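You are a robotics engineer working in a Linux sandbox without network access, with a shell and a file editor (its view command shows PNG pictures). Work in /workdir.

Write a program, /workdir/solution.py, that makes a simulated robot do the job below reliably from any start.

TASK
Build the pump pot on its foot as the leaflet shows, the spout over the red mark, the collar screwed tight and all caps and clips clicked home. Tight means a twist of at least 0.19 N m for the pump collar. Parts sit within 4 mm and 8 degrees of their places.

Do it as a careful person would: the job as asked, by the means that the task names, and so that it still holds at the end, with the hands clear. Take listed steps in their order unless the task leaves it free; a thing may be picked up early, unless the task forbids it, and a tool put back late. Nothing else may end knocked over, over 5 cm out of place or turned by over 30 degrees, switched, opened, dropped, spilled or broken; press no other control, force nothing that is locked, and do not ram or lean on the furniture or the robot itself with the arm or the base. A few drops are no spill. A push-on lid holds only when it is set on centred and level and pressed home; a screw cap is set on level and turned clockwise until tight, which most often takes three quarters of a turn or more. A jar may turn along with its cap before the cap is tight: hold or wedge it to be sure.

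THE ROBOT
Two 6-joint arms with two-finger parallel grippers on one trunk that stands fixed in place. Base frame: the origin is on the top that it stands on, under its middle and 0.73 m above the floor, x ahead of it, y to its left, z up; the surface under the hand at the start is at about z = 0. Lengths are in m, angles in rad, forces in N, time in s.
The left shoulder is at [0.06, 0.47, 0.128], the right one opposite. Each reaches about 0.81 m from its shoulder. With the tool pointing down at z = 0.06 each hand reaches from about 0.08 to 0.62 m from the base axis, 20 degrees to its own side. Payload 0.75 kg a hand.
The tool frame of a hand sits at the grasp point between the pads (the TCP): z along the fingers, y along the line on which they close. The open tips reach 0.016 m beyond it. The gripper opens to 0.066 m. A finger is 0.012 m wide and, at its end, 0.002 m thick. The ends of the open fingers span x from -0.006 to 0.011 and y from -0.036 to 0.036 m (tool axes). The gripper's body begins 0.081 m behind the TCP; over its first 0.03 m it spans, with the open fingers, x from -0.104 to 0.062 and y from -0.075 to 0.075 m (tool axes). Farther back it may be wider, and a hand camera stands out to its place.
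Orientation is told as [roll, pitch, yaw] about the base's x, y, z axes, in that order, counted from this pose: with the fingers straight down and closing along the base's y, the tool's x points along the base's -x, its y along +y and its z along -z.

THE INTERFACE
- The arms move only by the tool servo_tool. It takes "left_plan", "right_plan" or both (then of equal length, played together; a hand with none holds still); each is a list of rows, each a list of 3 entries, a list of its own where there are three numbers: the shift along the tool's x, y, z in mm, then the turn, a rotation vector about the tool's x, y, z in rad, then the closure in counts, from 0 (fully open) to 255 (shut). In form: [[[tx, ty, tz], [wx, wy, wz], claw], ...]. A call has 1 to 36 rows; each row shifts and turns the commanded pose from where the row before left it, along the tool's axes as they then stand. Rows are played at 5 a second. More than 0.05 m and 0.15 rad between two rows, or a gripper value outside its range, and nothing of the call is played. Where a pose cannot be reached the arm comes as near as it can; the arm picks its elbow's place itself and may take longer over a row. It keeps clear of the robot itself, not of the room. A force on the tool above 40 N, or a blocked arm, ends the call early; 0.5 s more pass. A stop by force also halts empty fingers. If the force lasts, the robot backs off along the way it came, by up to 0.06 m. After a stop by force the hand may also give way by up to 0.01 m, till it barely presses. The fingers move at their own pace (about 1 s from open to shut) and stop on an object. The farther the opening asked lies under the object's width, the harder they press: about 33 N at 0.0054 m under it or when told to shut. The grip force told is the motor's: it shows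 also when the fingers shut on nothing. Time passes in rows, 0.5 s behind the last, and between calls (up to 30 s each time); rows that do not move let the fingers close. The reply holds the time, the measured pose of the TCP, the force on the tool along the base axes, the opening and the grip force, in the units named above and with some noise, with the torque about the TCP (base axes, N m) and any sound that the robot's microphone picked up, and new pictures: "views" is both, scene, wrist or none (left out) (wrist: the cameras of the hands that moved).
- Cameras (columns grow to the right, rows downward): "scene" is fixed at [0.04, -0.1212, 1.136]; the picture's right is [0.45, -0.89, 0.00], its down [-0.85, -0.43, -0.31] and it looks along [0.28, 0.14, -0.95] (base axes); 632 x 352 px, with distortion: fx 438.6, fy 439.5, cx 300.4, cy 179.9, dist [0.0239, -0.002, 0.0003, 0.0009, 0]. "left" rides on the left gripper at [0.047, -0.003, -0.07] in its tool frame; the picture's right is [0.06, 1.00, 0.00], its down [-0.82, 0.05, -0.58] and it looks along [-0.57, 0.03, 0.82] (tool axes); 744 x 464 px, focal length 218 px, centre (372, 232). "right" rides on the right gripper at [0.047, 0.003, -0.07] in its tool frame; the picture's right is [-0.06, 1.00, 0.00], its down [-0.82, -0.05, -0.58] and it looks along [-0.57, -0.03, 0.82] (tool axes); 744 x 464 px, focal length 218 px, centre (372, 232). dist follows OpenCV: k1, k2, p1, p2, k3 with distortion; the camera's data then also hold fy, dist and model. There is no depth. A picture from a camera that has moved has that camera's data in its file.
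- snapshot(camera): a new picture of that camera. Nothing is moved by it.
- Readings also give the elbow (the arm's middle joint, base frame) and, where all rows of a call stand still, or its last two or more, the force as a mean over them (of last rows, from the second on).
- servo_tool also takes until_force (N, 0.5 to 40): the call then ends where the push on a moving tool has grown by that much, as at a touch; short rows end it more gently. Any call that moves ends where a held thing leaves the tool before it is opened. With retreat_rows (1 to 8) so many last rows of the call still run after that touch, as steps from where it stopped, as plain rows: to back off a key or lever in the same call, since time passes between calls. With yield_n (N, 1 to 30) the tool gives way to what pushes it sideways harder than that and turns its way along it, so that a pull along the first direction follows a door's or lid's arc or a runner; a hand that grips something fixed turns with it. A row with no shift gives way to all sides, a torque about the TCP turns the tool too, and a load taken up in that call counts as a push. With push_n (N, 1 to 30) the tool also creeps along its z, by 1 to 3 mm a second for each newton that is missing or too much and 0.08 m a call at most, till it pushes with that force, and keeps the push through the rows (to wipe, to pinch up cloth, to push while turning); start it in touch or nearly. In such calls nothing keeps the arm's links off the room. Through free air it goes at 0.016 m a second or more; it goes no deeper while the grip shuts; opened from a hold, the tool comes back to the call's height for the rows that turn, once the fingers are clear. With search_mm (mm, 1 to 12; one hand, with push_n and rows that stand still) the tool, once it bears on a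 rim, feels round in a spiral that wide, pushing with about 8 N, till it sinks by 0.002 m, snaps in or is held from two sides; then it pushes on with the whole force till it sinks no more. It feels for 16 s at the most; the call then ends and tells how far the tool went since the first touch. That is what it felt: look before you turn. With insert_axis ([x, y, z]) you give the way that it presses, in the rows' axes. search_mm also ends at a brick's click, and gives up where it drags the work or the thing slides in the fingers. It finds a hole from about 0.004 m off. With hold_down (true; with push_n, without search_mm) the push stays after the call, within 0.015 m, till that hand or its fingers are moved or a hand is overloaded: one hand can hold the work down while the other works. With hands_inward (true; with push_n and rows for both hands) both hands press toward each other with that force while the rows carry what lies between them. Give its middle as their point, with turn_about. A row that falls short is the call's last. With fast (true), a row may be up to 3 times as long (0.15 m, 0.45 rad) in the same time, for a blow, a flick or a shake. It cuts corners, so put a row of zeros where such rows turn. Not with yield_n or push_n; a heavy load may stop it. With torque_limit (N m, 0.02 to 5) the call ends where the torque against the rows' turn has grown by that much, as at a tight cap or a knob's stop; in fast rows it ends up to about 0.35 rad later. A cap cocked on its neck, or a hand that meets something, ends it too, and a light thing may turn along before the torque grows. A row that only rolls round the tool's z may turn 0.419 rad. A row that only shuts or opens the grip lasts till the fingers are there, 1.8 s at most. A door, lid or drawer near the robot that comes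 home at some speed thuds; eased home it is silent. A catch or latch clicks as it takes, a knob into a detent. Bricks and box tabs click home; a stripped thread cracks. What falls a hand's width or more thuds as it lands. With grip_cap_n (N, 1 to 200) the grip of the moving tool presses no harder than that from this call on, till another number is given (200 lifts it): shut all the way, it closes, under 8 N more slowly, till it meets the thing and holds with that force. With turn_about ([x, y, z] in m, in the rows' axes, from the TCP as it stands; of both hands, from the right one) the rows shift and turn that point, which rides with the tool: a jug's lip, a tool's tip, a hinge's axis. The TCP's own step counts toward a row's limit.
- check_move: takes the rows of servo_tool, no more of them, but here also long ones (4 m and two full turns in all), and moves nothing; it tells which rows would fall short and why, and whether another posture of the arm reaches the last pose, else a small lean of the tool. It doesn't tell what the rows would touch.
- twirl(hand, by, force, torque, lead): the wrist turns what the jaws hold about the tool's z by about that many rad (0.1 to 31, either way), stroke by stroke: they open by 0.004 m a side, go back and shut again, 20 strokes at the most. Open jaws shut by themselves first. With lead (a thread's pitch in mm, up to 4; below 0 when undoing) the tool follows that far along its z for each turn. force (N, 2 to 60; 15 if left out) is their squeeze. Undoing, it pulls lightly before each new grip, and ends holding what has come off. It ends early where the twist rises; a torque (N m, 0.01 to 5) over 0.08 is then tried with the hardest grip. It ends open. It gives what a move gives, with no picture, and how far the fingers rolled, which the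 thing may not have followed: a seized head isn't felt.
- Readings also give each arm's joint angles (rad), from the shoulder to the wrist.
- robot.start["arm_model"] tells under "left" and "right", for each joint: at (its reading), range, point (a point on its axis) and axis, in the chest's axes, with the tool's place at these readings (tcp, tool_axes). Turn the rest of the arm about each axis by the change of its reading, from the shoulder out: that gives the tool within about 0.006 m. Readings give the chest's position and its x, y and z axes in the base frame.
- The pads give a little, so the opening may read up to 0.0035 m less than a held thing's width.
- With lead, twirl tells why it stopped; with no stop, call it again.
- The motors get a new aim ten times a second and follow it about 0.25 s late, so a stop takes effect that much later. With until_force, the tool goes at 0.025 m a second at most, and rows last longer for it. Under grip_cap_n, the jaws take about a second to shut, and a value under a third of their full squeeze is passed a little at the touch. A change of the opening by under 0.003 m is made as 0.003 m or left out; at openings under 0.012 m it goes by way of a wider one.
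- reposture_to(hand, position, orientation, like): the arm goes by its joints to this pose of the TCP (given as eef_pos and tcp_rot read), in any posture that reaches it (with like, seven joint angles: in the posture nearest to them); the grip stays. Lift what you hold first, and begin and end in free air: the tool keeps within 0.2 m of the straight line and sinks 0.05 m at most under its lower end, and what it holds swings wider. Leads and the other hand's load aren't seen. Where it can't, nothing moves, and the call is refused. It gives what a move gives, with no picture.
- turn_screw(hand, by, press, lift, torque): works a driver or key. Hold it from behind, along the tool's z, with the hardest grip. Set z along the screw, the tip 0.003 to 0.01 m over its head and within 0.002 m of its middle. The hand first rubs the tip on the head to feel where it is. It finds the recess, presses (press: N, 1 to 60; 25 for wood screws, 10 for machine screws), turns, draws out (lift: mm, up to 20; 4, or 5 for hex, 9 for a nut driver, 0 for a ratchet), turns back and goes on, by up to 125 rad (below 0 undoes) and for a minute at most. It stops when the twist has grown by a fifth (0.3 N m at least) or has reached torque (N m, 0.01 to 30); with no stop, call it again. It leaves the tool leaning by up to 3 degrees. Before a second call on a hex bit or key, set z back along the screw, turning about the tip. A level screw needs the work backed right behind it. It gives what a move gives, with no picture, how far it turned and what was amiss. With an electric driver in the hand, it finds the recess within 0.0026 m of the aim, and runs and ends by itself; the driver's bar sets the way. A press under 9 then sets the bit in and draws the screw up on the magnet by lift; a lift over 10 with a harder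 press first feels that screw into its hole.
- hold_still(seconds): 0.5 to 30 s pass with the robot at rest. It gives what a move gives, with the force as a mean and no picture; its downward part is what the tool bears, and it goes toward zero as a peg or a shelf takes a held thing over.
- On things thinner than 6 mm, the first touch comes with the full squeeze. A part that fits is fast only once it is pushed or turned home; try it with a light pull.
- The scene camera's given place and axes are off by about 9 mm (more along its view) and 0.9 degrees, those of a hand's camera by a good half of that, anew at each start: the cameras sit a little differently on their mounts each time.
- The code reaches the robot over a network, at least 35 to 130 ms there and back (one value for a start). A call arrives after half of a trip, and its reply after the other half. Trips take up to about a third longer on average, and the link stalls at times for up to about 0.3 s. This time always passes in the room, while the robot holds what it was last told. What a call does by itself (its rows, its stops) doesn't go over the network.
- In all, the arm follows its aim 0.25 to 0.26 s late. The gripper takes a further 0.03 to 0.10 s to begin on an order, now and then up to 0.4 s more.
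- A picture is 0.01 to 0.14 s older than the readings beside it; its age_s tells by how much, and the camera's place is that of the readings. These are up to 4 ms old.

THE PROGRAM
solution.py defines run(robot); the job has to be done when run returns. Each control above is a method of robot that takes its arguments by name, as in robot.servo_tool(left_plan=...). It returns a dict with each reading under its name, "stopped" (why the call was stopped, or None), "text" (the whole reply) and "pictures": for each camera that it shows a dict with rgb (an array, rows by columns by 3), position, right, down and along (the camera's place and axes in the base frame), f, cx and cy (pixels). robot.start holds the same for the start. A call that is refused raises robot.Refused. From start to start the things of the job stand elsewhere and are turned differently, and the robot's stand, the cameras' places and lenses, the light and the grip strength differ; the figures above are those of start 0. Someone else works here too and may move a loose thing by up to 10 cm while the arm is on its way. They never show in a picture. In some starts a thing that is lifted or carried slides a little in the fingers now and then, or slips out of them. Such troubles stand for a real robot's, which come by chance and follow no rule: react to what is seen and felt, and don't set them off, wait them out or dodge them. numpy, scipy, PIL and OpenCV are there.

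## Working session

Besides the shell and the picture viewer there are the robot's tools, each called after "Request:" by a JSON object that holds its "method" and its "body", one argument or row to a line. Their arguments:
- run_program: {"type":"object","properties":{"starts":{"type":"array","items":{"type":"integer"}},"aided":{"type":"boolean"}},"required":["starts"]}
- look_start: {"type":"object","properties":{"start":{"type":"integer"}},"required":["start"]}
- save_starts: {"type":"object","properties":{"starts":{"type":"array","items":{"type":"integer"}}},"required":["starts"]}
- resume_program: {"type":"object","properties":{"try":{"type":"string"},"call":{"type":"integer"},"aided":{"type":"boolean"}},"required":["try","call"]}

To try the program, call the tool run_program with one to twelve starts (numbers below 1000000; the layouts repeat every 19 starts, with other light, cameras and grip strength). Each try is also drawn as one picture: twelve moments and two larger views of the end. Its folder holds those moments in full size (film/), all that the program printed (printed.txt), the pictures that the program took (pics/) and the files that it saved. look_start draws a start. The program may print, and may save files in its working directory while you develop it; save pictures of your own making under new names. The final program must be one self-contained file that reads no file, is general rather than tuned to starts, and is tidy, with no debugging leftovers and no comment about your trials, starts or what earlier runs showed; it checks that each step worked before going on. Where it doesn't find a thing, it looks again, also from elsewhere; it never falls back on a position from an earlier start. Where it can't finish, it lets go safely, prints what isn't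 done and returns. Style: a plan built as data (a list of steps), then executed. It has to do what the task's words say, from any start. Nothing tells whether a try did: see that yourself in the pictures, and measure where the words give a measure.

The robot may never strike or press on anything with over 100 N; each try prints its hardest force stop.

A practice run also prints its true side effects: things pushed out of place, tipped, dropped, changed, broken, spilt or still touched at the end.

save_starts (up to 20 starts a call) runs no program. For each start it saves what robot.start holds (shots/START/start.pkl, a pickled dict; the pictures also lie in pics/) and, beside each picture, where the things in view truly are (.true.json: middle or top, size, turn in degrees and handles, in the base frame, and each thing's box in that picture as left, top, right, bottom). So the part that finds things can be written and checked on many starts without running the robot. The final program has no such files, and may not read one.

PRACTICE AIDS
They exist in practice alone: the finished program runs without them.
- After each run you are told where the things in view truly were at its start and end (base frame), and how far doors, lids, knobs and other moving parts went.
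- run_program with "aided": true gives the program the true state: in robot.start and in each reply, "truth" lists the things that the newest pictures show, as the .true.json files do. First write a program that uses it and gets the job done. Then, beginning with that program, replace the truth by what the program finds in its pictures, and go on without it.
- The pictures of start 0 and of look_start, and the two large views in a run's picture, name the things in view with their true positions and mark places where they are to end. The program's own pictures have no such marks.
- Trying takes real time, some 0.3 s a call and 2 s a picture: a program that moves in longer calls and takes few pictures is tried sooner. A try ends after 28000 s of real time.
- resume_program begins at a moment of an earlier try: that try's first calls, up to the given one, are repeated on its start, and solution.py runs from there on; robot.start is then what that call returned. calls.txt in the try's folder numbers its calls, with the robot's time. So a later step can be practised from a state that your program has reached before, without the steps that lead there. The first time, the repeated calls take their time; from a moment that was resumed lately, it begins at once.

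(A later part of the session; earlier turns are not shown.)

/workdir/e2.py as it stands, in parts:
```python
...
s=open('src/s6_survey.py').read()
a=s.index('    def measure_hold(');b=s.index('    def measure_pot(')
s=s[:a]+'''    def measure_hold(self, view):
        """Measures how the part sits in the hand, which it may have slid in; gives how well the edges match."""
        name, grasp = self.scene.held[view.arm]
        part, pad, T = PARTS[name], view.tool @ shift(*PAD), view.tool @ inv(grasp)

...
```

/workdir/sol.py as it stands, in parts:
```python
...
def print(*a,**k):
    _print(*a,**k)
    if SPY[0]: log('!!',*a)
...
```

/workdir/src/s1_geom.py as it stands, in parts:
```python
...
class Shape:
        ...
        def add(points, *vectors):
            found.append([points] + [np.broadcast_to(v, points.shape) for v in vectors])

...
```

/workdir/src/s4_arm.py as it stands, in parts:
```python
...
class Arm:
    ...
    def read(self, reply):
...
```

```bash
cd /workdir && cat src/s6_survey.py
```

```text
# ---------------------------------------------------------------- finding things, and calibrating by them

CELL = 0.004
GRID = np.dstack(np.meshgrid(np.arange(-0.06, 0.8, CELL), np.arange(-0.74, 0.74, CELL), indexing="ij"))
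TABLE = (GRID[..., 0] > 0) & (GRID[..., 0] < 0.64) & (abs(GRID[..., 1]) < 0.7)
COLOURS = {     # ranges of hue, saturation and brightness, all against the table's colour
    "yellow": ((-88, -74), (0.22, 1.8), (-1.2, 0.9)),
    "gold": ((-84, -64), (0.25, 1.8), (-1.6, 0.9)),
    "orange": ((-27, -11), (0.55, 1.5), (-1.7, 0.5)),
    "red": ((-11, 7), (0.4, 1.5), (-1.7, 0.5)),
    "blue": ((145, 168), (0.33, 1.1), (-1.3, 0.7)),
    "tan": ((-60, -40), (0.17, 0.4), (-0.8, 0.8)),
    "wood": ((-68, -48), (0.28, 0.9), (-1.2, 0.6)),
    "cream": ((-70, 25), (0.035, 0.19), (-0.8, 0.9)),
    "white": ((-999, 999), (-0.1, 0.1), (0.2, 1.3)),
    "grey": ((-999, 999), (-0.12, 0.12), (-1.2, 1.3)),
    "bright": ((-999, 999), (-0.15, 0.15), (0.08, 1.5)),
    "black": ((-999, 999), (-0.14, 0.14), (-2.4, -0.35)),
    "metal": ((-999, 999), (-0.17, 0.17), (-1.2, 1.3)),
}
ON_TABLE = np.array([0.01, 0.01, 0.08, 0.004, 0.004, 0.0004])       # how far a thing may be off: turns and shifts
ASLANT = np.array([0.06, 0.06, 0.06, 0.003, 0.003, 0.004])
ALONG_SHELF = np.array([0.001, 0.001, 0.02, 0.0015, 0.005, 0.0003])
ON_POT = np.array([0.015, 0.015, 0.04, 0.0015, 0.0015, 0.001])
PERCHED = np.array([0.1, 0.1, 0.05, 0.002, 0.002, 0.005])
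IN_HAND = np.array([0.03, 0.04, 0.02, 0.001, 0.0006, 0.001])
SLID = np.array([0.06, 0.25, 0.05, 0.003, 0.0008, 0.004])
SWINGS = [*turn(Y, np.linspace(-0.6, 0.6, 7)), *turn(X, np.linspace(-0.6, 0.6, 6))]      # of a part in the fingers
SWUNG = np.array([0.003, 0.04, 0.003, 0.0018, 0.0003, 0.0018])
ARM_ERRORS = np.r_[np.full(6, 0.03), np.full(2, 0.006), np.full(3, 0.004), np.full(3, 0.01), np.full(3, 0.005)]


def shades_of(view):
    """Hue, saturation and brightness of each pixel, against those of the table nearby."""
    if view.shades is None:
        logs = np.log((view.rgb + np.float32(10)) / (view.arm.table + 10).astype(np.float32))
        warm, cool, bright = logs[..., 0] - logs[..., 1], logs[..., 2] - logs[..., 1], logs.mean(-1)
        plain = view.free * (np.hypot(warm, cool) < 0.045) * (abs(bright) < 0.55)
        light, weight = (cv2.blur(cv2.blur(a.astype(np.float32), (75, 75)), (75, 75)) for a in (bright * plain, plain))
        view.shades = np.dstack([np.degrees(np.arctan2(cool, warm)), np.hypot(warm, cool),
                                 bright - light / (weight + 0.03)]).astype(np.float16)
    return view.shades


def likeness(shades, colour):
    """How well each pixel has that colour, from 0 to 1."""
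    low, high = np.array(COLOURS[colour], np.float32).T
    squares = ((2 * shades.astype(np.float32) - low - high) / (high - low)) ** 2
    return 1 / (1 + np.square(np.square(squares)) @ np.ones(3, np.float32))


def table_colour(views):
    spots = np.c_[RANDOM.uniform((0.1, -0.35), (0.5, 0.35), (2000, 2)), np.zeros(2000)]
    pixels = [view.project(spots) for view in views]
    return np.median(np.vstack([view.sample(view.rgb, uv)[view.sees(uv)] for view, uv in zip(views, pixels)]), 0)


def evidence(view, colour):
    """A picture that is bright where a thing of that colour may be. Metal shows by its edges and glints."""
    image = likeness(shades_of(view), colour)
    if colour == "metal":
        grey = cv2.GaussianBlur(np.log(view.rgb[..., 1] + np.float32(20)), (0, 0), 0.8)
        slope = np.hypot(*np.gradient(grey))
        image = cv2.GaussianBlur(image * np.clip(slope / 0.06 - 0.15, 0, 1), (0, 0), 1.2)
    return image


def probes(shape, rest, colour):
    """Points on top of a shape that lies in that pose, and points just beside it."""
    above = apply(inv(rest), UP / 2)
    on = shape.edges(above, shape.radius / 10)[0] if colour == "metal" else shape.wire(shape.radius / 10)
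    on = RANDOM.permutation(on[~shape.hides(above, on + 0.002 * unit(above))])
    off = RANDOM.uniform(shape.low - 0.015, shape.high + 0.015, (5000, 3))
    off = apply(rest, off[abs(shape.distance(off) - 0.012) < 0.004])
    off = off[(off[:, 2] > 0) & ~shape.hides(above * 10, apply(inv(rest), off * [1, 1, 0]))]
    return apply(rest, on[:80]), off[:80]


def score_maps(views, colour, patterns):
    """For each pattern of probes, at each cell of the grid: how much more evidence there is on them than off."""
    images = [np.dstack([evidence(view, colour) * view.free, view.free]).astype(np.float32) for view in views]
    layers = {}

    def layer(k):
        total = np.zeros(GRID.shape, np.float32)
        plane = np.array([[0, CELL, GRID[0, 0, 0]], [CELL, 0, GRID[0, 0, 1]], [0, 0, k * CELL], [0, 0, 1]])
        for view, image in zip(views, images):
            lens = np.array([[view.f, 0, view.centre[0]], [0, view.f, view.centre[1]], [0, 0, 1]])
            H = lens @ inv(view.T)[:3] @ plane
            depth = H[2, 0] * np.arange(GRID.shape[1]) + H[2, 1] * np.arange(len(GRID))[:, None] + H[2, 2]
            weight = (depth > 0.03) / (1 + (depth / 0.4) ** 2)
            total += cv2.warpPerspective(image, H, GRID.shape[1::-1], flags=cv2.WARP_INVERSE_MAP) * weight[..., None]
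        return total[..., 0] / (total[..., 1] + 0.15)

    def mean_at(points):
        total = 0
        for i, j, k in np.rint(points / CELL).astype(int):
            layers[k] = layers[k] if k in layers else layer(k)
            total = total + np.roll(layers[k], (-i, -j), (0, 1))
        return total / len(points)

    return np.array([mean_at(on) - mean_at(off) for on, off in patterns])


def best_views(views, shape, T, count=4):
    """The pictures that show most of a shape at T."""
    points = apply(T, shape.points)
    worth = [view.sees(view.project(points)).mean() ** 2 / (0.1 + norm(view.T[:3, 3] - points.mean(0))) for view in views]
    return [views[k] for k in np.argsort(worth)[::-1][:count] if worth[k] > 0.1]


def match(shape, colour, T, views, spread, frame=None, others=()):
    """Fits a shape, and tells also how much of what shows of it has the colour."""
    found, shares = fit(shape, T, views, spread, frame, others), [np.zeros(15)]
    for view in views:
        _, uv, normals, _ = view.outline(shape, found.T, others)
        if len(uv):
            inside = uv[:, None] + normals[:, None] * np.array([[-2.5], [-1], [0.5]])
            shares.append(likeness(view.pick(shades_of(view), inside), colour).max(1))
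    found.colour = np.concatenate(shares).mean()
    return found


def search(part, rests, views, region, riders):
    """The best fit of a part that lies in one of these poses on a cell of the region, under its riders."""
    spins = [turn(Z, np.arange(24 if tilt_of(rest) > 0.1 or part.spins < 3 else 1) * np.pi / 12) for rest in rests]
    poses, scores = [spun @ rest for rest, turns in zip(rests, spins) for spun in turns], 0
    for colour in (part.colour,) + part.cues:
        patterns = [probes(part.shape, rest, colour) for rest in rests]
        scores += region * score_maps(views, colour, [(apply(spun, on), apply(spun, off))
                                                      for (on, off), turns in zip(patterns, spins) for spun in turns])
    best, worth, top, play = Fit(shift()), 0, scores.max(), 0.003 + 0.08 * part.shape.radius
    for attempt in range(30):
        if not scores.max() > 0.45 * top > 0 or attempt > 5 and best.quality > 0.45:
            break
        k, i, j = np.unravel_index(scores.argmax(), scores.shape)
        T = shift(*GRID[i, j]) @ poses[k]
        found = match(part.shape, part.colour, T, best_views(views, part.shape, T), [0.01, 0.01, 0.13, play, play, 0.0005],
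                      others=[(shape, T @ at) for shape, at in riders])
        if found.quality * scores.max() ** 0.5 > worth:
            best, worth = found, found.quality * scores.max() ** 0.5
        alike = [norm(untwist(inv(poses[k]) @ other)[:3]) < 0.3 for other in poses]
        scores[np.array(alike)[:, None, None] & (norm(GRID - GRID[i, j]) < 2.5 * play)] = 0
    return best


def match_marks(part, T, views, others):
    """Fits the blocks of a round part, which may only turn about its axis."""
    body = Shape(part.shape.profile * 1000)
    return match(part.marks, part.key, T, views, [1e-4, 1e-4, 0.1, 3e-4, 3e-4, 3e-4], T, [(body, T), *others])


def right_way_round(part, T, views, others=()):
    """The pose of a part that looks much the same when it is turned, or lies at a slant on something else."""
    views = best_views(views, part.shape, T, 6)
    if part.key:
        fits = [match_marks(part, T @ spun, views, others) for spun in turn(Z, np.arange(24) * np.pi / 12)]
        chance = min(0.6 * max(fits, key=QUALITY).quality, 0.3)
        return max(fits, key=lambda one: (one.quality - chance) * one.count * (10 + one.T[:2, 0] @ T[:2, 0])).T
    if part.keyed:
        at = shift(*apply(T, part.shape.middle)[:2]) @ turn(Z, np.arctan2(-T[0, 1], T[1, 1]))
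        fits = [match(part.shape, part.colour, at @ turn(Z, half) @ shift(*-apply(rest, part.shape.middle)[:2]) @ rest,
                      views, ON_TABLE, others=others) for rest in part.rests + part.fallen for half in (0, np.pi)]
    else:
        fits = [match(part.shape, part.colour, T, views, spread, others=others) for spread in (ON_TABLE, ASLANT)]
        fits[1].doubt = 1.14
    return max(fits, key=WORTH).T


def place_shelf(T, views):
    """The pose of the shelf, whose lip has several edges and looks alike all along; of good fits, the nearest."""
    views = best_views(views, SHELF, T, 8)
    forward = [shift(x=x) for x in np.arange(-0.024, 0.013, 0.003)]
    for moves in (forward, [shift(y=y) for y in np.arange(-0.096, 0.1, 0.008)], forward):
        fits = [match(SHELF, "wood", move @ T, views, ALONG_SHELF) for move in moves]
        best = max(fits, key=QUALITY)
        T = best.T
    return min((one.T for one in fits if one.quality >= 0.85 * best.quality), key=lambda near: near[0, 3])


def groove_offset(view, T):
    """How far the grooves of a jacket at T lie above its middle, by a picture from the side; a list of one, or none."""
    eye, length = apply(inv(T), view.T[:3, 3]), PARTS["steel jacket"].shape.high[2]
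    angles = np.arctan2(eye[1], eye[0]) + np.linspace(-0.7, 0.7, 60)[:, None]
    zs = np.arange(-0.006, length + 0.006, 0.00025)
    uv = view.project(apply(T, np.dstack(np.broadcast_arrays(0.054 * np.cos(angles), 0.054 * np.sin(angles), zs))))
    lines = np.log(view.sample(view.rgb, uv)[view.sees(uv).all(1)] + np.float32(30))
    if len(lines) < 15 or abs(eye[2] - length / 2) > 0.7 * norm(eye[:2]):
        return []
    change = norm(np.gradient(lines, axis=1)).mean(0)

    def peak(values, near, floor):
        values = values * (abs(zs - near) < 0.0045)
        return np.average(zs, weights=np.maximum(values - floor * values.max(), 1e-12))

    grooves = peak(np.convolve(change, np.ones(57), "same"), length / 2, 0.93)
    return [grooves - (peak(change, 0, 0.6) + peak(change, length, 0.6)) / 2]


def finger_sightings(arm, views):
    """Places an arm's camera by the fingers that it sees; gives where points of them show."""
    in_tool = [copy(view) for view in views]
    for view in in_tool:
        view.T, view.own, view.free = arm.lens(), [], np.ones_like(view.free)
    view = in_tool[0]
    T = fit(fingertips(view.width), np.eye(4), in_tool, [0.015] * 3 + [0.005] * 3, arm.lens()).T
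    arm.errors[11:] = untwist(inv(arm.mount) @ inv(T) @ arm.lens())
    points = np.array([(x, side * (view.width / 2 + y), z)
                       for side in (-1, 1) for x, y, z in ((0.003, 0, 0.016), (0, 0.012, -0.03))])
    return [(view, None, point, view.project(apply(T, point))) for point in points]


def rough_sightings(name, views):
    """Where a thing of a rare colour shows in each picture, while the pictures do not yet agree."""
    part = PARTS[name]
    pattern = [probes(part.shape, shift(), part.colour)]
    maps = np.array([score_maps([view], part.colour, pattern)[0] for view in views]) * TABLE
    votes = sum(cv2.dilate(cv2.blur(scores, (3, 3)), np.ones((15, 15), np.uint8)) for scores in maps)
    spot = GRID.reshape(-1, 2)[cv2.blur(votes, (15, 15)).argmax()]
    maps = (maps * (norm(GRID - spot) < 0.05)).reshape(len(views), -1)
    return [(view, name, np.r_[spot, part.shape.middle[2]],
             view.project(np.r_[GRID.reshape(-1, 2)[scores.argmax()], part.shape.middle[2]]))
            for view, scores in zip(views, maps) if scores.max() > 0.6 * maps.max()]


def calibrate(arms, sightings, blur):
    """Finds the errors of the arms, and the places of things, that explain where the things show in the pictures.

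    A sighting is (view, name, point, pixel); the point of a fingertip, which has no name, is in the tool's frame.
    """
    names = sorted({name for _, name, _, _ in sightings if name})
    groups = []
    for arm in arms:
        own = [(view.q, names.index(name) if name else -1, point, (pixel - view.centre) / view.f)
               for view, name, point, pixel in sightings if view.arm is arm]
        groups.append([np.array(column) for column in zip(*own)])

    def misses(x):
        moves = np.pad(x[34:].reshape(-1, 2), ((0, 1), (0, 1)))
        found = []
        for arm, errors, (qs, which, points, rays) in zip(arms, x[:34].reshape(2, 17), groups):
            cameras = np.where((which < 0)[:, None, None], np.eye(4), arm.tool(qs, errors)) @ arm.lens(errors)
            local = ((points + moves[which] - cameras[:, :3, 3])[:, None] @ cameras[:, :3, :3])[:, 0]
            miss = (local[:, :2] / local[:, 2:] - rays) / (blur / np.maximum(local[:, 2:], 0.15))
            found.append((miss / (1 + (miss ** 2).sum(1, keepdims=True) / 4) ** 0.4).ravel())
        return np.concatenate(found + [x[:34] / np.tile(ARM_ERRORS, 2)])

    x = least_squares(misses, np.r_[arms[0].errors, arms[1].errors, np.zeros(2 * len(names))], x_scale=0.01,
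                      max_nfev=30).x
    arms[0].errors, arms[1].errors = x[:34].reshape(2, 17)
    moves = dict(zip(names, x[34:].reshape(-1, 2)))
    return {name: point[:2] + moves[name] for _, name, point, _ in sightings if name}


SURVEY = np.array([[0.4, 0.2, 1.2, 0.5, 1.6, 1.5], [0.1, 0.0, 1.5, 0.6, 1.6, 1.4], [0.0, -0.7, 2.1, 0.4, 1.4, 2.2],
                   [1.1, 0.1, 1.5, -0.6, 1.5, 1.6], [1.2, 0.4, 1.0, 0.4, 1.8, 1.2], [1.5, 0.6, 0.8, -0.7, 1.7, -1.1],
                   [0.7, -0.1, 1.5, -0.4, 1.9, -1.7], [0.5, -0.6, 2.2, -0.6, 1.6, -1.6],
                   [0.1, -0.2, 1.7, -0.3, 1.6, -1.5]])      # postures from which an arm sees its side of the table
LANDMARKS = ("neck seal", "liner seat", "trim band", "press cap", "ball ring")
ROUND = LANDMARKS + ("pivot cap", "foot", "push plate", "bottom pan", "shoulder", "bellows", "collar")
THINGS = ROUND + ("handle holder", "glass liner", "steel jacket", "riser stand", "riser tube", "spout", "spring")
AREA = Shape([(0, 0), (110, 0), (110, 100), (0, 100)])      # where a thing is looked for that has been moved
< truncated lines 265-339 >
...):
            views.append(self.look_at(shape, scene.at[name], views, [name], (0, 1.5), scene.at[name][:3, 2]))
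            found = self.locate(name, views[-1:], ON_TABLE)
            if found.quality < 0.7 * SURE and not offsets:
                scene.doubts.add(name)
                raise Trouble(f"the {name} is not where it was")
            offsets += np.clip(groove_offset(views[-1].without(views[-1].own), found.T), -0.0012, 0.0012).tolist()
        log('grooves', np.array(offsets) * 1e3)  # DEV
        if np.sum(offsets) < 0:
            scene.at[name] = scene.at[name] @ end_for_end(shape.high[2] * 1000)[0]

    def tell_sides(self, name):
        """Finds out which side of the spout is up, by close pictures from low down."""
        scene, views = self.scene, []
        for _ in range(2):
            views.append(self.look_at(PARTS[name].shape, scene.at[name], views, [name], (0.5, 1.3)))
        scene.at[name] = right_way_round(PARTS[name], scene.at[name], views, scene.things([name]))

    def measure_hold(self, view):
        """Measures how the part sits in the hand, which it may have slid in; gives how well the edges match."""
        name, grasp = self.scene.held[view.arm]
        part, pad, T = PARTS[name], view.tool @ shift(*PAD), view.tool @ inv(grasp)

        def tried(spread, sunk=0.0, swing=np.eye(4)):
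            found = match(part.shape, part.colour, pad @ swing @ inv(pad) @ shift(z=-sunk) @ T, [view], spread, pad,
                          self.scene.things())
            move = untwist(inv(pad) @ found.T @ inv(T) @ pad)
            found.doubt = (1 + 0.13 * (spread is SLID) + 0.7 * norm(move[:3]) + 8 * norm(move[3:])
                           + 40 / (found.count + 1))
            return found

        fits = [tried(IN_HAND * [1, 0.1, 1, 0.3, 1, 0.3] if part.edgewise else IN_HAND)]
        if fits[0].match < 0.65 and not part.edgewise:
            fits.append(tried(SLID))
        if max(fits, key=WORTH).match < 0.52 and not part.edgewise:
            fits += [tried(SLID, sunk, swing) for sunk in (0, 0.007, 0.014) for swing in SWINGS]
        found = max(fits, key=WORTH)
        seen = found.match * min(found.colour / 0.3, 1)
        if seen > 0.25:
            self.scene.held[view.arm] = name, inv(found.T) @ view.tool
        return seen

    def watch(self, arm, on, known):
        """Has the other hand measure the held part against the pot, from the side that its own camera does not show."""
        scene, watcher = self.scene, self.scene.other(arm)
        name, grasp = scene.held[arm]
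        part, T, pad = PARTS[name], arm.tool() @ inv(grasp), arm.tool() @ shift(*PAD)
        views = [self.look(watcher)] if abs(watcher.q - watcher.home)[:3].max() > 0.1 else []
        for attempt in range(2):
            for square_to in np.cross(pad[:3, 1], UP) * [[1], [0.45]]:
                with suppress(NoWay):
                    if len(views) == attempt:
                        views.append(self.look_at(PARTS[on].shape, scene.at[on], views, [on], (0.8, 1.5), square_to))
            if len(views) <= attempt:
                break
            view, pot = views[-1], self.locate_pot(on, views[-1], known)
            onto = shift(*(scene.at[on] - pot.T)[:3, 3])
            view.T = onto @ view.T
            found = max((match(part.shape, part.colour, pad @ turn(Y, swing) @ inv(pad) @ T, [view], SWUNG, pad,
                               scene.things()) for swing in ((0, -0.1, 0.1, -0.2, 0.2) if part.edgewise else (0,))), key=QUALITY)
            if min(pot.quality / 0.8, found.quality) > SURE and found.count > 35:
                scene.held[arm] = name, inv(found.T) @ arm.tool()
                return scene.place_pot(on, onto @ pot.T)

    def spout_shows(self, shoulder, views):
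        """How well the pictures bear out that the spout sits on a shoulder of that pose."""
        scene = self.scene
        found = self.locate("spout", views, ON_POT, shoulder @ inv(scene.at["shoulder"]) @ scene.at["spout"])
        return found.quality * found.count / (found.count + 30)

    def measure_pot(self):
        """Measures where the pot stands and how its shoulder is turned, by close pictures from two sides."""
        scene, part, views = self.scene, PARTS["shoulder"], []
        for _ in range(2):
            views.append(self.look_at(part.marks, scene.at["shoulder"], views, slants=(0.15, 0.8)))
        T = self.locate("shoulder", views, ON_POT * [1, 1, 1, 2, 2, 1]).T
        T = right_way_round(part, T, views, scene.things(["shoulder", "spout"]))
        if "spout" in scene.pot:        # it tells the front from the back better than the shoulder's own blocks do
            T = max((T, T @ turn(Z, np.pi)), key=lambda way: self.spout_shows(way, views))
        scene.place_pot("shoulder", T)
        fits = [self.locate("shoulder", [view], ON_POT) for view in views]
        moves = [untwist(inv(T) @ found.T) for found in fits if found.quality > 0.7 * SURE]
        if not moves:
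            scene.doubts.add("foot")
            raise Trouble("the pot is not where it was")
        scene.place_pot("shoulder", T @ twist(np.mean(moves, 0)))

    def measure_turn(self):
        """Measures the finished pot; gives the turn that would bring its spout over the red mark."""
        scene, foot, views = self.scene, PARTS["foot"], []
        for name in ("foot", "shoulder", "foot"):
            views.append(self.look_at(PARTS[name].marks, scene.at[name], views, [name]))
        for name in ("shoulder", "spout", "handle", "foot"):
            found = self.locate(name, views, ON_POT * [1, 1, 3, 1, 1, 1])
            if found.quality < 0.5 * SURE:
                scene.doubts.add("foot")
                raise Trouble(f"the {name} is not to be seen")
            if name == "shoulder":
                scene.place_pot(name, found.T)
            scene.at[name] = found.T
        mark = match_marks(foot, scene.at["foot"], views, scene.things(["foot"]))
        if mark.quality < 0.7 * SURE:
            for _ in range(3):
                views.append(self.look_at(foot.shape, scene.at["foot"], views, ["foot"], (0.4, 1.1)))
            scene.at["foot"] = right_way_round(foot, scene.at["foot"], views, scene.things(["foot"]))
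            raise Trouble("the red mark is not where it was")
        scene.at["foot"] = mark.T
        return yaw_of(inv(scene.at["shoulder"]) @ mark.T)

    def measure_seat(self, name, goal, highest, views):
        """Measures a part that has been let go: at its goal, or caught anywhere up to that far above it."""
        part = PARTS[name]

        def tried(T, spread=PERCHED):
            found = self.locate(name, views, spread, T, "grey" if part.colour == "white" else None)    # in the shade
            found.match *= found.count / (found.count + 15) * (1 if spread is ON_POT else 0.83)
            return found

        fits = [tried(goal, ON_POT), tried(goal)]
        if fits[0].quality < 0.6:
            lean = turn(X, min(0.013 / part.shape.high[0], 0.45))
            fits += [tried(shift(z=height) @ goal) for height in np.arange(0.008, highest + 0.006, 0.008)]
            fits += [tried(shift(z=highest - 0.01) @ goal @ spun @ lean) for spun in turn(Z, np.arange(8) * np.pi / 4)]
        found = max(fits, key=QUALITY)
        self.scene.at[name] = found.T
        return found

    def leans(self, name, view):
        """Tells whether a part that stands free in the pot leans; if it does, it no longer counts as put in."""
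        scene, middle = self.scene, shift(*PARTS[name].shape.middle)
        found = max((self.locate(name, [view], ASLANT * 0.7, scene.at[name] @ middle @ spun @ turn(X, 0.1) @ inv(middle))
                     for spun in turn(Z, np.arange(6) * np.pi / 3)), key=QUALITY)
        if tilt_of(found.T) > 0.07 and found.quality > max(1.13 * self.locate(name, [view], ON_POT).quality, SURE):
            scene.at[name] = found.T
            scene.pot.remove(name)
        return name not in scene.pot

    def review(self, view, but):
        """Doubts the things on the table that ought to show well in a picture and do not."""
        scene = self.scene
        for name in set(THINGS) - {but, *scene.pot} - scene.doubts & set(scene.at):
            shape, T = PARTS[name].shape, scene.at[name]
            if norm(T[:3, 3] - view.T[:3, 3]) < 0.5 and view.sees(view.project(apply(T, shape.points))).mean() > 0.5:
                found = self.locate(name, [view], ON_TABLE)
                if found.count > 50 and found.quality < 0.85 * SURE:
                    scene.doubts.add(name)

    def find(self, name, views, region, rests=None, along=()):
        """Searches a region for a thing and those that go along with it, in the pictures less what else is known."""
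        scene, part = self.scene, PARTS[name]
        others = scene.things([name, *along, *scene.doubts])
        known = [thing for thing in scene.fixtures() if thing[0] not in (ROOM, UNSEEN)] + others
        riders = [(PARTS[one].shape, inv(scene.at[name]) @ scene.at[one]) for one in along if one != name]
        cells = np.c_[GRID[region], np.full(region.sum(), 0.01)]
        region = region.copy()
        region[region] = np.min([shape.distance(apply(inv(T), cells))
                                 for shape, T in scene.fixtures() if shape is not UNSEEN], 0) > 0.01
        found = search(part, rests or part.rests, [view.without(known + view.own) for view in views], region, riders)
        if found.quality > SURE and (part.keyed or tilt_of(found.T) > 0.1):
            found.T = right_way_round(part, found.T, views, others)
        return found

    def calibrate_by(self, sightings, blurs, views):
        for blur in blurs:
            places = calibrate(self.scene.arms, sightings, blur)
        for view in views:
            view.orient()
        for name, place in places.items():
            self.scene.at[name] = pose(turn(Z, yaw_of(self.scene.at.get(name, shift())))[:3, :3], np.r_[place, 0])

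    def sightings(self, names, views, play):
        """Where each of these upright things shows in each picture."""
        found = []
        for name in names:
            shape, T = PARTS[name].shape, self.scene.at[name]
            for view in best_views(views, shape, T, 12):
                seen = self.locate(name, [view], [1e-3] * 3 + [play] * 3)
                if seen.match > 0.4 and seen.colour > 0.4 and norm(view.T[:3, 3] - T[:3, 3]) < 0.55:
                    found.append((view, name, apply(T, np.r_[0, 0, shape.middle[2]]),
                                  view.project(apply(seen.T, np.r_[0, 0, shape.middle[2]]))))
        return found

    def survey(self, views):
        """Calibrates the arms by the pictures and finds the things in them."""
        scene, fingers = self.scene, []
        for arm in scene.arms:
            own = [view for view in views if view.arm is arm]
            fingers += finger_sightings(arm, own[:6])
            for view in own:
                view.orient()
            arm.table = table_colour(own)
        bare = [view.without(view.own) for view in views]
        self.calibrate_by(fingers + sum((rough_sightings(name, bare) for name in LANDMARKS), []), (0.01, 0.003), views)
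        for play in (0.006, 0.002):
            self.calibrate_by(fingers + self.sightings(LANDMARKS, views, play), (play / 2, play / 4), views)
        shelf = self.find("shelf", views, TABLE & (GRID[..., 0] > 0.45) & (abs(GRID[..., 1]) < 0.3))
        if shelf.quality < 0.12:
            raise Trouble("the shelf with the leaflet is not to be seen")
        scene.at["shelf"] = T = place_shelf(shelf.T, views)
        scene.room = [(ROOM, T), (LEAFLET, T)]
        for name in THINGS:
            found = self.find(name, views, TABLE)
            self.note(name, found.T)
            if found.quality < SURE:
                scene.doubts.add(name)
            if name == ROUND[-1]:
                sightings = self.sightings([one for one in ROUND if one not in scene.doubts], views, 0.002)
                self.calibrate_by(fingers + sightings, (0.001, 0.0005), views)

    def note(self, name, T):
        self.scene.at[name] = T
        self.scene.doubts.discard(name)
        if name == "handle holder" and "handle" not in self.scene.pot:
            self.note("handle", T @ shift(z=0.007))

    def check_top(self, views):
        """Counts the part that was put on last as loose again if it is gone from its place and lies on the table."""
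        scene, name = self.scene, self.scene.pot[-1]
        T = scene.at[name]
        found = self.measure_seat(name, T, 0.0, views)
        if name != "foot" and found.count > 60 and found.quality < 0.5 * SURE:
            scene.doubts.add(scene.pot.pop())
            with suppress(NoWay):
                if self.find_again(name):
                    return
            scene.doubts.discard(name)
        scene.add_to_pot(name, T)

    def find_again(self, name):
        """Looks for a thing round where it was, then over the whole table; tells whether it is found."""
        scene, views = self.scene, []
        if name not in scene.doubts:
            return True
        for arm in scene.held:
            scene.park(arm)
        if name in scene.pot:       # the pot is known by its widest part
            marker = [one for one in ("foot", "bottom pan", "trim band") if one in scene.pot][-1]
            along, rests = scene.pot, [shift(z=scene.at[marker][2, 3])]
        elif name == "handle" and norm((scene.at[name] - scene.at["handle holder"])[:3, 3]) < 0.015:
            marker, along, rests = "handle holder", [name], None
        else:
            marker, along, rests = name, [], PARTS[name].rests + PARTS[name].fallen
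        last = scene.at[marker]
        for reach in (0.14, np.inf):
            if reach < 1:
                for _ in range(3):
                    views.append(self.look_at(AREA, shift(*last[:2, 3]), views, along, (0, 0.6)))
            else:
                views += self.look_round([arm for arm in scene.arms if arm not in scene.held], 0.15)
            found = self.locate(marker, views[:3], ON_TABLE)
            region = TABLE & (norm(GRID - last[:2, 3]) < reach)
            if found.quality < 1.4 * SURE:
                found = self.find(marker, views, region, rests, along)
            if found.quality < SURE and not along and PARTS[name].fallen:
                found = self.find(name, views, region, PARTS[name].fallen)
            if found.quality > SURE:
                break
        else:
            return False
        scene.doubts.discard(name)
        if name in scene.pot:
            scene.move_pot(shift(*(found.T - last)[:2, 3]))
            if norm((found.T - last)[:2, 3]) > 0.005:
                scene.at["foot"] = right_way_round(PARTS["foot"], scene.at["foot"], views, scene.things(["foot"]))
            if "shoulder" in scene.pot:
                self.measure_pot()
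            self.check_top(views[:3])
        else:
            self.note(marker, found.T)
        return True
```

```bash
cd /workdir && (cat src/s[0-9]*.py src/dbg.py > sol.py; export OMP_NUM_THREADS=1; timeout 200 python kin.py 3 > kinA.txt 2>&1 & timeout 200 python kin.py 15 > kinB.txt 2>&1; wait; cat kinA.txt kinB.txt | cut -c1-200)
```

```text
3 1 ball ring    OK  f0 ['l 1.5 p0'] gap 8 t36 cpu 0.6
3 2 bottom pan   OK  f0 ['l 1.2 p0'] gap 16 t73 cpu 0.8
3 3 pivot cap    OK  f0 ['l 1.2 p0'] gap 15 t116 cpu 0.6
3 4 liner seat   OK  f0 ['l 1.4 p0'] gap 15 t149 cpu 0.6
3 5 glass liner  OK  f0 ['l 1.2 p15'] gap 20 t185 cpu 0.6
3 6 steel jacket OK  f0 ['l d228 s28', 'l d233 s27', 'l 2.2 p142', 'l 2.0 p30'] gap 11 t286 cpu 17.9
3 7 steel jacket OK  f0 ['l lean 1.18 q [0.5, 0.1, 2.1, 1.5, 0.9, -2.1]', 'r lean 1.17 q [0.7, 0.4, 1.6, 1.4, 1.0, 1.3]'] gap 29 t336 cpu 0.7
3 8 trim band    OK  f0 ['l 1.4 p0'] gap 16 t386 cpu 0.5
3 9 neck seal    OK  f0 ['l 1.8 p15'] gap 7 t423 cpu 0.9
3 10 shoulder     OK  f0 ['l 2.4 p45'] gap 30 t471 cpu 0.8
3 11 riser tube   OK  f0 ['r 5.1 p90'] gap 17 t518 cpu 8.5
3 12 shoulder     OK  f0 ['r d228 s43', 'l d221 s51'] gap 29 t526 cpu 1.1
3 13 spout        OK  f0 ['r d188 s65', 'r d186 s44', 'r 3.1 p45', 'r d186 s11', 'l d182 s54', 'l 1.4 p12'] gap 2 t641 cpu 4.5
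3 14 bellows      OK  f0 ['r 2.8 p45'] gap 16 t690 cpu 0.8
3 15 spring       OK  f0 ['r 2.7 p45'] gap 9 t736 cpu 0.7
3 16 push plate   OK  f0 ['r 2.2 p45'] gap 15 t777 cpu 0.7
3 17 collar       OK  f0 ['r 1.2 p0', 'l 1.7 p15'] gap 9 t868 cpu 5.1
3 18 collar       OK  f0 [] gap 11 t1072 cpu 1.3
3 19 press cap    OK  f0 ['r 2.8 p45'] gap 13 t1128 cpu 0.8
3 20 shoulder     OK  f0 ['r d235 s27', 'r d235 s60'] gap 30 t1139 cpu 1.5
3 21 handle       OK  f0 ['l 1.9 p35', 'r d222 s83', 'r d218 s70'] gap 9 t1220 cpu 3.0
3 22 handle       OK  f0 ['l d162 s59', 'l d213 s47', 'l d192 s59', 'l d173 s50', 'l d206 s55', 'r d235 s67'] gap 20 t1276 cpu 6.2
15 1 ball ring    OK  f0 ['l 1.9 p15'] gap 8 t36 cpu 0.6
15 2 bottom pan   OK  f0 ['l 1.3 p0'] gap 16 t73 cpu 0.8
15 3 pivot cap    OK  f0 ['r 1.2 p0'] gap 15 t121 cpu 0.8
15 4 liner seat   OK  f0 ['l 1.7 p15'] gap 15 t164 cpu 0.6
15 5 glass liner  OK  f0 ['l 1.6 p15'] gap 20 t202 cpu 0.7
15 6 steel jacket OK  f0 ['l d229 s12', 'l d231 s50', 'l 2.5 p142', 'l 2.3 p30'] gap 11 t301 cpu 16.6
15 7 steel jacket OK  f0 ['l lean 1.19 q [0.8, 0.7, 1.2, 1.1, 1.5, 1.3]', 'r lean 1.15 q [1.6, 0.1, 2.2, -1.3, 1.0, -1.1]'] gap 28 t351 cpu 0.8
15 8 trim band    OK  f0 ['l 1.6 p15'] gap 8 t401 cpu 0.6
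15 9 neck seal    OK  f0 ['r 1.6 p7'] gap 17 t444 cpu 1.2
15 10 shoulder     OK  f0 ['r 1.6 p15'] gap 22 t497 cpu 1.1
15 11 riser tube   OK  f0 ['l 3.0 p75', 'l 2.1 p45'] gap 11 t582 cpu 7.3
15 12 shoulder     OK  f0 ['l d228 s32', 'r d254 s51'] gap 30 t594 cpu 1.3
15 13 spout        OK  f0 ['r d191 s29', 'r d217 s59', 'r 11.3 p128', 'l d181 s62', 'l d186 s17', 'l 4.0 p38', 'l d182 s16', 'l d195 s70', 'r 2.4 p6'] gap 2 t794 cpu 18.2
15 14 bellows      OK  f0 ['r 1.9 p15'] gap 16 t839 cpu 0.8
15 15 spring       OK  f0 ['r 1.4 p15'] gap 23 t884 cpu 0.8
15 16 push plate   OK  f0 ['r 1.6 p15'] gap 15 t927 cpu 0.5
15 17 collar       OK  f0 ['r 1.9 p15'] gap 17 t979 cpu 0.9
15 18 collar       OK  f0 [] gap 26 t1178 cpu 1.8
15 19 press cap    OK  f0 ['r 1.6 p15'] gap 15 t1231 cpu 0.5
15 20 shoulder     OK  f0 ['r d233 s64', 'l d227 s49'] gap 30 t1242 cpu 1.5
15 21 handle       OK  f0 ['l 2.2 p45', 'r d231 s83', 'r d245 s89'] gap 10 t1331 cpu 5.1
15 22 handle       OK  f0 ['l d216 s51', 'r d224 s80', 'r d218 s57', 'l d192 s50', 'l d210 s65', 'r d225 s30'] gap 22 t1394 cpu 4.7
```

```bash
cd /workdir && sed -n 290,320p src/s7_job.py; echo -------; sed -n 262,341p src/s6_survey.py; echo; awk 'length>120{print FILENAME": "FNR": "length}' src/s[0-9]*.py
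```

```text
        scene.park(scene.other(arm))
        spun = inv(self.place_of(step)) @ scene.turned_to_suit(arm, goal(), way)
        if norm((arm.tool() - tool(0))[:2, 3]) > 0.02:
            scene.go(arm, arm.reach(tool(top, *way[:2])))
            self.sight(arm, step, known)
            if step.aside:
                self.eyes.watch(arm, step.on, known)
                scene.park(scene.other(arm))
                arm.glide(tool(top, *way[:2]), 0.3)
            if step.aside or step.lift > step.entry:
                arm.glide(tool(top), 0.3)
                arm.settle(tool(top), inv(scene.held[arm][1])[:3, 3], 0.001, 3)
        doubtful = step.aside or step.lift or self.failures
        for watched in [True] if step.aside else [False, True]:
            eye = (scene.held[arm][1] @ arm.lens())[:, 3]
            spread = np.array((0.001, 0.002) if watched else (0.0028, 0.0015)) * (1 + self.failures / 4)
            guesses = Guesses(step.play, np.arctan2(eye[1], eye[0]), spread)
            for count in range(PECKS):
                if doubtful:
                    arm.glide(tool(entry + HOVER), 0.3)
                    self.sight(arm, step, known)
                    spun = inv(self.place_of(step)) @ scene.turned_to_suit(arm, goal(), way * UP)
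                offset = guesses.best()
                arm.glide(tool(entry + 0.008, offset=offset), 0.25)
                if watched:
                    self.eyes.watch(arm, step.on, known)
                if self.peck(arm, step, goal(offset)):
                    return
                stop = (inv(goal()) @ arm.tool() @ inv(scene.held[arm][1]))[:3, 3]
                guesses.missed(offset)
-------
ROUND = LANDMARKS + ("pivot cap", "foot", "push plate", "bottom pan", "shoulder", "bellows", "collar")
THINGS = ROUND + ("handle holder", "glass liner", "steel jacket", "riser stand", "riser tube", "spout", "spring")
AREA = Shape([(0, 0), (110, 0), (110, 100), (0, 100)])      # where a thing is looked for that has been moved
SURE = 0.33     # the least quality of a fit that counts as having found a thing


class Eyes:
    """Takes the pictures, and keeps the scene up to date by them."""

    def __init__(self, scene):
        self.scene = scene

    def look(self, arm):
        picture = arm.play([arm.aim], views="wrist")["pictures"][arm.side]
        other = self.scene.other(arm)
        balls = [np.column_stack(one.balls(one.q, hand_balls(one.width))) for one in (arm, other)]
        return View(picture, arm, np.vstack([balls[0][:4], balls[1]]) + [0, 0, 0, 0.003])

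    def look_round(self, arms, stray=0.0):
        views = []
        for arm in arms:
            self.scene.park(self.scene.other(arm))
            for q in SURVEY + RANDOM.uniform(-stray, stray, SURVEY.shape):
                if self.scene.clearance(arm, q[None], self.scene.load(arm)) > 0.01:
                    self.scene.go(arm, q)
                    views.append(self.look(arm))
            self.scene.park(arm)
            views.append(self.look(arm))
        return views

    def look_at(self, shape, T, taken=(), but=(), slants=(0, 1.1), square_to=UP * 0):
        """A close picture of a shape at T, from another side than those taken already.

        The slants are the least and the most angle from straight above; it may be asked to look square to an axis.
        """
        scene, target, choices = self.scene, apply(T, shape.middle), []
        things = [(other, inv(at) @ T) for other, at in scene.things(but) + scene.room[1:]
                  if norm(apply(at, other.middle) - target) < other.radius + 0.12]
        heading, slant, roll = RANDOM.uniform((0, slants[0], 0), (2 * np.pi, slants[1], 2 * np.pi), (3000, 3)).T
        tools = shift(*target) @ turn(Z, heading) @ turn(Y, np.pi - slant) @ turn(Z, roll)
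        tools = np.array([tool @ shift(0.03, 0, -shape.radius - RANDOM.uniform(0.06, 0.2)) for tool in tools])
        for arm in [arm for arm in scene.arms if arm not in scene.held]:
            qs = arm.joints(tools[abs(unit((tools @ arm.lens())[:, :3, 3] - target) @ square_to) < 0.3][:600])
            qs = qs[(qs[:, 4] > 0.4) & (qs[:, 2] > 0.6)]
            for q in qs[scene.clearance(arm, qs, scene.load(arm)) > 0.029][:40] if len(qs) else []:
                eye = (arm.tool(q) @ arm.lens())[:3, 3]
                local = apply(inv(T), eye)
                points = shape.edges(local, shape.radius / 4)[0]
                hidden = np.any([other.hides(apply(into, local), apply(into, points + unit(local - points) * 0.002))
                                 for other, into in things] + [np.zeros(len(points))], 0)
                fresh = min([norm(unit(eye - target) - unit(view.T[:3, 3] - target)) for view in taken] + [0.9])
                choices.append(((1 - hidden.mean()) * (0.2 + fresh) / norm(eye - target) - 0.15 * norm(q - arm.q), arm, q))
        for _, arm, q in sorted(choices, key=lambda choice: -choice[0])[:3]:
            with suppress(NoWay):
                scene.go(arm, q)
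                return self.look(arm)
        raise NoWay("no camera gets a view of that place")

    def locate(self, name, views, spread, start=None, colour=None):
        """Measures a thing where it is thought to be, or from the given pose on."""
        scene, part = self.scene, PARTS[name]
        return match(part.shape, colour or part.colour, scene.at[name] if start is None else start, views, spread,
                     others=scene.things([name, *scene.doubts]) + scene.in_hands())

    def locate_pot(self, name, view, known):
        """Measures a part of the pot from a known pose on; its turn only if the picture shows what tells it."""
        scene, marks = self.scene, PARTS[name].marks
        T = shift(*(known - scene.at[name])[:2, 3]) @ scene.at[name]
        telling = marks is not None and len(view.outline(marks, T, scene.things() + scene.in_hands())[0]) > 15
        found = self.locate(name, [view], ON_POT * [1, 1, 1 if telling else 0.02, 1, 1, 1], T)
        turned = yaw_of(inv(known) @ found.T) * telling
        found.T = found.T @ turn(Z, -0.5 * turned / (1 + (turned / 0.045) ** 2))     # a slight turn may be the picture's
        return found

    def tell_ends(self, name):
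        """Finds out which end of the jacket is its top: the one that its grooves lie nearer to."""
        scene, shape, views, offsets = self.scene, PARTS[name].shape, [], []
        while len(views) < 6 and (len(offsets) < 2 or abs(np.sum(offsets)) < 0.0014):
            views.append(self.look_at(shape, scene.at[name], views, [name], (0, 1.5), scene.at[name][:3, 2]))
            found = self.locate(name, views[-1:], ON_TABLE)

src/s2_parts.py: 103: 131
src/s2_parts.py: 104: 124
src/s2_parts.py: 107: 124
src/s2_parts.py: 110: 125
src/s2_parts.py: 127: 139
src/s2_parts.py: 137: 123
src/s3_see.py: 75: 127
src/s4_arm.py: 18: 121
src/s4_arm.py: 19: 122
src/s5_plan.py: 13: 126
src/s5_plan.py: 15: 124
src/s5_plan.py: 19: 127
src/s5_plan.py: 233: 121
src/s6_survey.py: 110: 122
src/s6_survey.py: 140: 123
src/s6_survey.py: 313: 123
src/s6_survey.py: 333: 121
src/s6_survey.py: 398: 129
src/s6_survey.py: 469: 121
src/s7_job.py: 281: 122
src/s7_job.py: 369: 122
src/s7_job.py: 403: 123
src/s7_job.py: 453: 121
```

```bash
cd /workdir && cp -r src src_bak11 && sed -n 1,40p src/s1_geom.py; echo ...; sed -n 95,142p src/s2_parts.py; echo ...; sed -n 73,77p src/s3_see.py; echo ...; sed -n 14,22p src/s4_arm.py; echo ...; sed -n 10,22p src/s5_plan.py; sed -n 231,235p src/s5_plan.py; python - <<'E'
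import ast,re,glob,collections
src=''.join(open(f).read() for f in sorted(glob.glob('src/s[0-9]*.py')))
src='\n'.join(l for l in src.split('\n') if '# DEV' not in l)
t=ast.parse(src)
words=collections.Counter(re.findall(r'[A-Za-z_]\w*',src))
names=set()
for n in ast.walk(t):
    if isinstance(n,(ast.FunctionDef,ast.ClassDef)): names.add(n.name)
    if isinstance(n,ast.Name) and isinstance(n.ctx,ast.Store): names.add(n.id)
    if isinstance(n,ast.Attribute) and isinstance(n.ctx,ast.Store): names.add(n.attr)
    if isinstance(n,ast.alias): names.add(n.asname or n.name)
    if isinstance(n,ast.arg): names.add(n.arg)
print('once',[n for n in names if words[n]<2])
# unused locals / args
for f in ast.walk(t):
    if isinstance(f,ast.FunctionDef):
        st={n.id for n in ast.walk(f) if isinstance(n,ast.Name) and isinstance(n.ctx,ast.Store)}|{a.arg for a in f.args.args}
        ld={n.id for n in ast.walk(f) if isinstance(n,ast.Name) and isinstance(n.ctx,ast.Load)}
        u=st-ld-{'_','self'}
        if u: print(f.name,u)
# undefined names
import builtins
defd=names|set(dir(builtins))|{n.name for n in ast.walk(t) if isinstance(n,ast.ExceptHandler)}
print('undefined',{n.id for n in ast.walk(t) if isinstance(n,ast.Name) and isinstance(n.ctx,ast.Load)}-defd)
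# top-level names never loaded
loads={n.id for n in ast.walk(t) if isinstance(n,ast.Name) and isinstance(n.ctx,ast.Load)}|{n.attr for n in ast.walk(t) if isinstance(n,ast.Attribute) and isinstance(n.ctx,ast.Load)}
print('never loaded',names-loads)
E
```

```text
"""Builds the pump pot on its foot, in the order of the leaflet.

The arms first look over the table; the parts that they see also calibrate the arms and their cameras.
Then the steps of PLAN are carried out: each part is found, taken, measured in the hand, set in its place
and checked there. Poses are 4 x 4 matrices in the base frame; lengths are in m, those of shapes in mm.
"""
from contextlib import suppress
from copy import copy
from dataclasses import dataclass
from operator import attrgetter

import cv2
import numpy as np
from scipy.optimize import least_squares
from scipy.spatial import ConvexHull
from scipy.spatial.transform import Rotation

UP = np.array([0.0, 0.0, 1.0])
X, Y, Z = 0, 1, 2
RANDOM = np.random.default_rng(0)


class Trouble(Exception):
    """Something did not go as meant."""


class NoWay(Trouble):
    """An arm cannot get where it is wanted; it has not moved."""


class NoRoom(NoWay):
    """A hand has no room where it would have to let a part go."""


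# ---------------------------------------------------------------- geometry

def norm(v):
    return np.sqrt((v * v).sum(-1))


...
STAND = Shape([(0, 0), (35.6, 0), (35.6, 7.5), (34.6, 8.5), (11, 8.5), (11, 68.3), (10, 69.3), (6.6, 69.3),
               (4.6, 67.3), (4.6, 8.5), (0, 8.5)])

SHELF = Shape(blocks=[box(0, 12, -224, 224, 124, 136), box(24, 90, -218, -206, 0, 124), box(24, 90, 206, 218, 0, 124)])

JACKET_PINCHES = [(shift(-way * aside, side * 0.0527, z), 0.003, [way * pitch]) for way in (-1, 1) for side in (-1, 1)
                  for aside, z, pitch in ((0.004, 0.122, 38), (0.007, 0.126, 47), (0.008, 0.1285, 55))]
JACKET_PINCHES += [(end_for_end(130)[0] @ at, *rest) for at, *rest in JACKET_PINCHES + by_wall(116, 52.7)]
RISER_PINCHES = [(shift(z=z), 0.008, (-135, -120, -105, -90, -75, -60, -45, 45, 60, 75, 90, 105, 120, 135)) for z in (0.09, 0.055)]
SPOUT_PINCHES = [(turn(Z, half) @ shift(0.0038 * np.sin(np.radians(pitch)), 0, 0.0048 + 0.0038 * np.cos(np.radians(pitch))),
                   0.0534, [pitch]) for half in (0, np.pi) for slant in (30, 38, 45, 52, 60, 120, 128, 135, 142, 150)
                 for pitch in (-slant, slant)]
SPOUT_PINCHES += [(shift(0, 0.004, 0.0092) @ turn(Y, side * np.pi / 2) @ turn(Z, half * np.pi / 2) @ shift(z=0.002), 0.0185,
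                   (-60, -52, -45, -38, -30, -15, 0, 15, 30, 38, 45, 52, 60)) for side in (-1, 1) for half in (-1, 1)]
SPOUT_PINCHES += spout_sides(-4, 11.5)
HANDLE_PINCHES = [(shift(0.04415, 0, 0.085) @ turn(Z, np.pi / 2) @ shift(x=0.003 * way), 0.0095, way * np.arange(40, 81, 10))
                  for way in (-1, 1)]

PARTS = {
    "foot": Part(FOOT, "black", keyed=True, key="red"),
    "ball ring": Part(Shape(hoop(12.6, 28, 8)), "yellow", across(6.5, 56, 30)),
    "bottom pan": Part(PAN, "cream", by_wall(14, 56.1)),
    "pivot cap": Part(Shape(hoop(0, 9, 16)), "gold", across(9, 18, 90), fallen=(lying(9, 90, 8),)),
    "liner seat": Part(Shape([(9.7, 0), (29, 0), (29, 22.8), (9.7, 17.8)]), "orange", across(14, 58), squeeze=9),
    "glass liner": Part(LINER, "metal", across(121, 42, 90), fallen=(lying(43.8, 90, 60),)),
    "steel jacket": Part(Shape([(51.3, 0), (54, 0), (54, 130), (51.3, 130)]), "metal", by_wall(116, 52.7),
                         rests=(np.eye(4), lying(54, 90, 65)), grooved=True, cues=("bright",),
                         weak_pinches=JACKET_PINCHES),
    "trim band": Part(Shape(hoop(55, 58.3, 16)), "red", by_wall(14.5, 56.6, (-15, 0, 15))),
    "neck seal": Part(Shape(hoop(22.4, 27.8, 8)), "blue", by_wall(9, 25.1, (-15, -7, 0, 7, 15)),
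                      weak_pinches=by_wall(8, 25.1, (-30, 30))),
    "shoulder": Part(SHOULDER, "cream", across(66, 56.4), keyed=True, key="cream"),
    "riser tube": Part(RISER, "black", across(127, 46.6, 90), weak_pinches=RISER_PINCHES, rests=(lying(13.6, 80.8, 67),), cues=("metal",)),
    "spout": Part(SPOUT, "black", spout_sides(7, 17), weak_pinches=SPOUT_PINCHES, spins=1, keyed=True,
                  rests=(np.eye(4), lying(6.7, 90, 9), lying(6.7, -90, 9)), fallen=(lying(9.25, 180, 9.25),)),
    "bellows": Part(BELLOWS, "white", across(23, 49, 90), squeeze=12, fallen=(lying(24.5, 90, 14),)),
    "spring": Part(SPRING, "metal", across(21, 21.4, 90), fallen=(lying(10.7, 90, 13.5),), alike=end_for_end(27)),
    "push plate": Part(PLATE, "tan", across(20, 30)),
    "collar": Part(COLLAR, "black", across(16.5, 60, 30)),
    "press cap": Part(PRESS_CAP, "red", across(7.5, 41.8)),
    "handle": Part(HANDLE, "black", [(shift(z=0.123), 0.0122, range(-60, -14, 5))], spins=2, rise=0.034, tippy=True,
                   weak_pinches=HANDLE_PINCHES, fallen=(turn(Z, -np.pi / 2) @ lying(6.1, 90, 64) @ turn(Z, np.pi / 2),),
                   edgewise=True, alike=tuple(shift(z=0.013) @ turn(X, lean) @ shift(z=-0.013) for lean in (-0.11, 0.11))),
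    "handle holder": Part(HOLDER, "wood", spins=2),
    "shelf": Part(SHELF, "wood"),
    "riser stand": Part(STAND, "metal"),
    "tower": Part(SHOULDER, "cream", [(shift(z=0.055), 0.0564, (-90, -80, -70, 70, 80, 90))]),
}
...
    def pick(self, image, uv):
        rows, columns = self.free.shape
        return image[np.clip(uv[..., 1] + 0.5, 0, rows - 1).astype(int), np.clip(uv[..., 0] + 0.5, 0, columns - 1).astype(int)]

    def sees(self, uv):
...


def hand_balls(width):
    """Balls (x, y, z, radius) that fill the hand, with the room that each piece of it is to be given."""
    balls = [(x, y, z, 0.008) for x in (-0.012, 0.011) for y in np.linspace(-0.071, 0.071, 10) for z in (-0.079, -0.091)]
    balls += [(0.047, 0, -0.079, 0.019), (-0.085, 0, -0.114, 0.035), (-0.05, 0, -0.118, 0.027), (-0.028, 0, -0.086, 0.02),
              (-0.016, 0, -0.116, 0.034), (-0.01, 0, -0.157, 0.046), (0, 0, -0.2, 0.047)]
    for back in (0.002, 0.007, 0.014, 0.024, 0.038, 0.054, 0.07, 0.083):
        inner, outer = 0.07 * back, min(0.44 * back + 0.0005, 0.028)
...
MAST = Shape([(0, 0), (50, 0), (50, 50), (42, 62), (38, 105), (0, 105)],
             [box(-26, 26, -26, 26, 95, 96) + box(-260, -100, -60, 60, 699, 700)])
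ARM_BASE = Shape([(0, 0), (105, 0), (105, 22), (75, 22), (75, 85), (62, 185), (0, 185)])
LEAFLET = Shape(blocks=[[(x, y, z) for x, z in ((8, 121), (8, 138), (159, 400), (210, 400), (210, 121)) for y in (-228, 228)],
                        box(-3, 10, -228, 228, 121, 138)])
ROOM = Shape(blocks=[box(205, 400, -1200, 1200, 0, 900), box(95, 210, -600, 560, 0, 80), box(-70, 210, -1200, -655, 0, 450),
                     box(-700, 0, -1200, -745, 0, 300), box(-195, -135, -750, -660, 0, 145),
                     box(-700, 210, 600, 1200, 0, 60), box(-260, 210, 620, 1200, 0, 260),
                     box(-700, 210, 760, 1200, 0, 450)])      # wall, cartons and the neighbours' things, from the shelf
UNSEEN = Shape(blocks=[box(-100, 900, -900, 900, 0, 150), box(-100, 900, 660, 900, 0, 450), box(-100, 900, -900, -660, 0, 450),
                       [(x, y, z) for x, z in ((470, 140), (620, 400), (900, 400), (900, 140)) for y in (-300, 400)]])


            raise NoRoom(f"the hand has no room to set the {name} down")
        moves = np.array([untwist(inv(arm.tool()) @ T) for T in goals @ grasp])
        return goals[(costs + 20 * norm(moves[:, :3]) * (norm((arm.tool() @ inv(grasp) - goal)[:2, 3]) < 0.02)).argmin()]

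    def lying_on(self, name):
once ['run', 'wrap', '__post_init__']
undefined set()
never loaded {'measure', 'align', '_', 'wrap', 'run', 'screw', '__post_init__', '__init__'}
```

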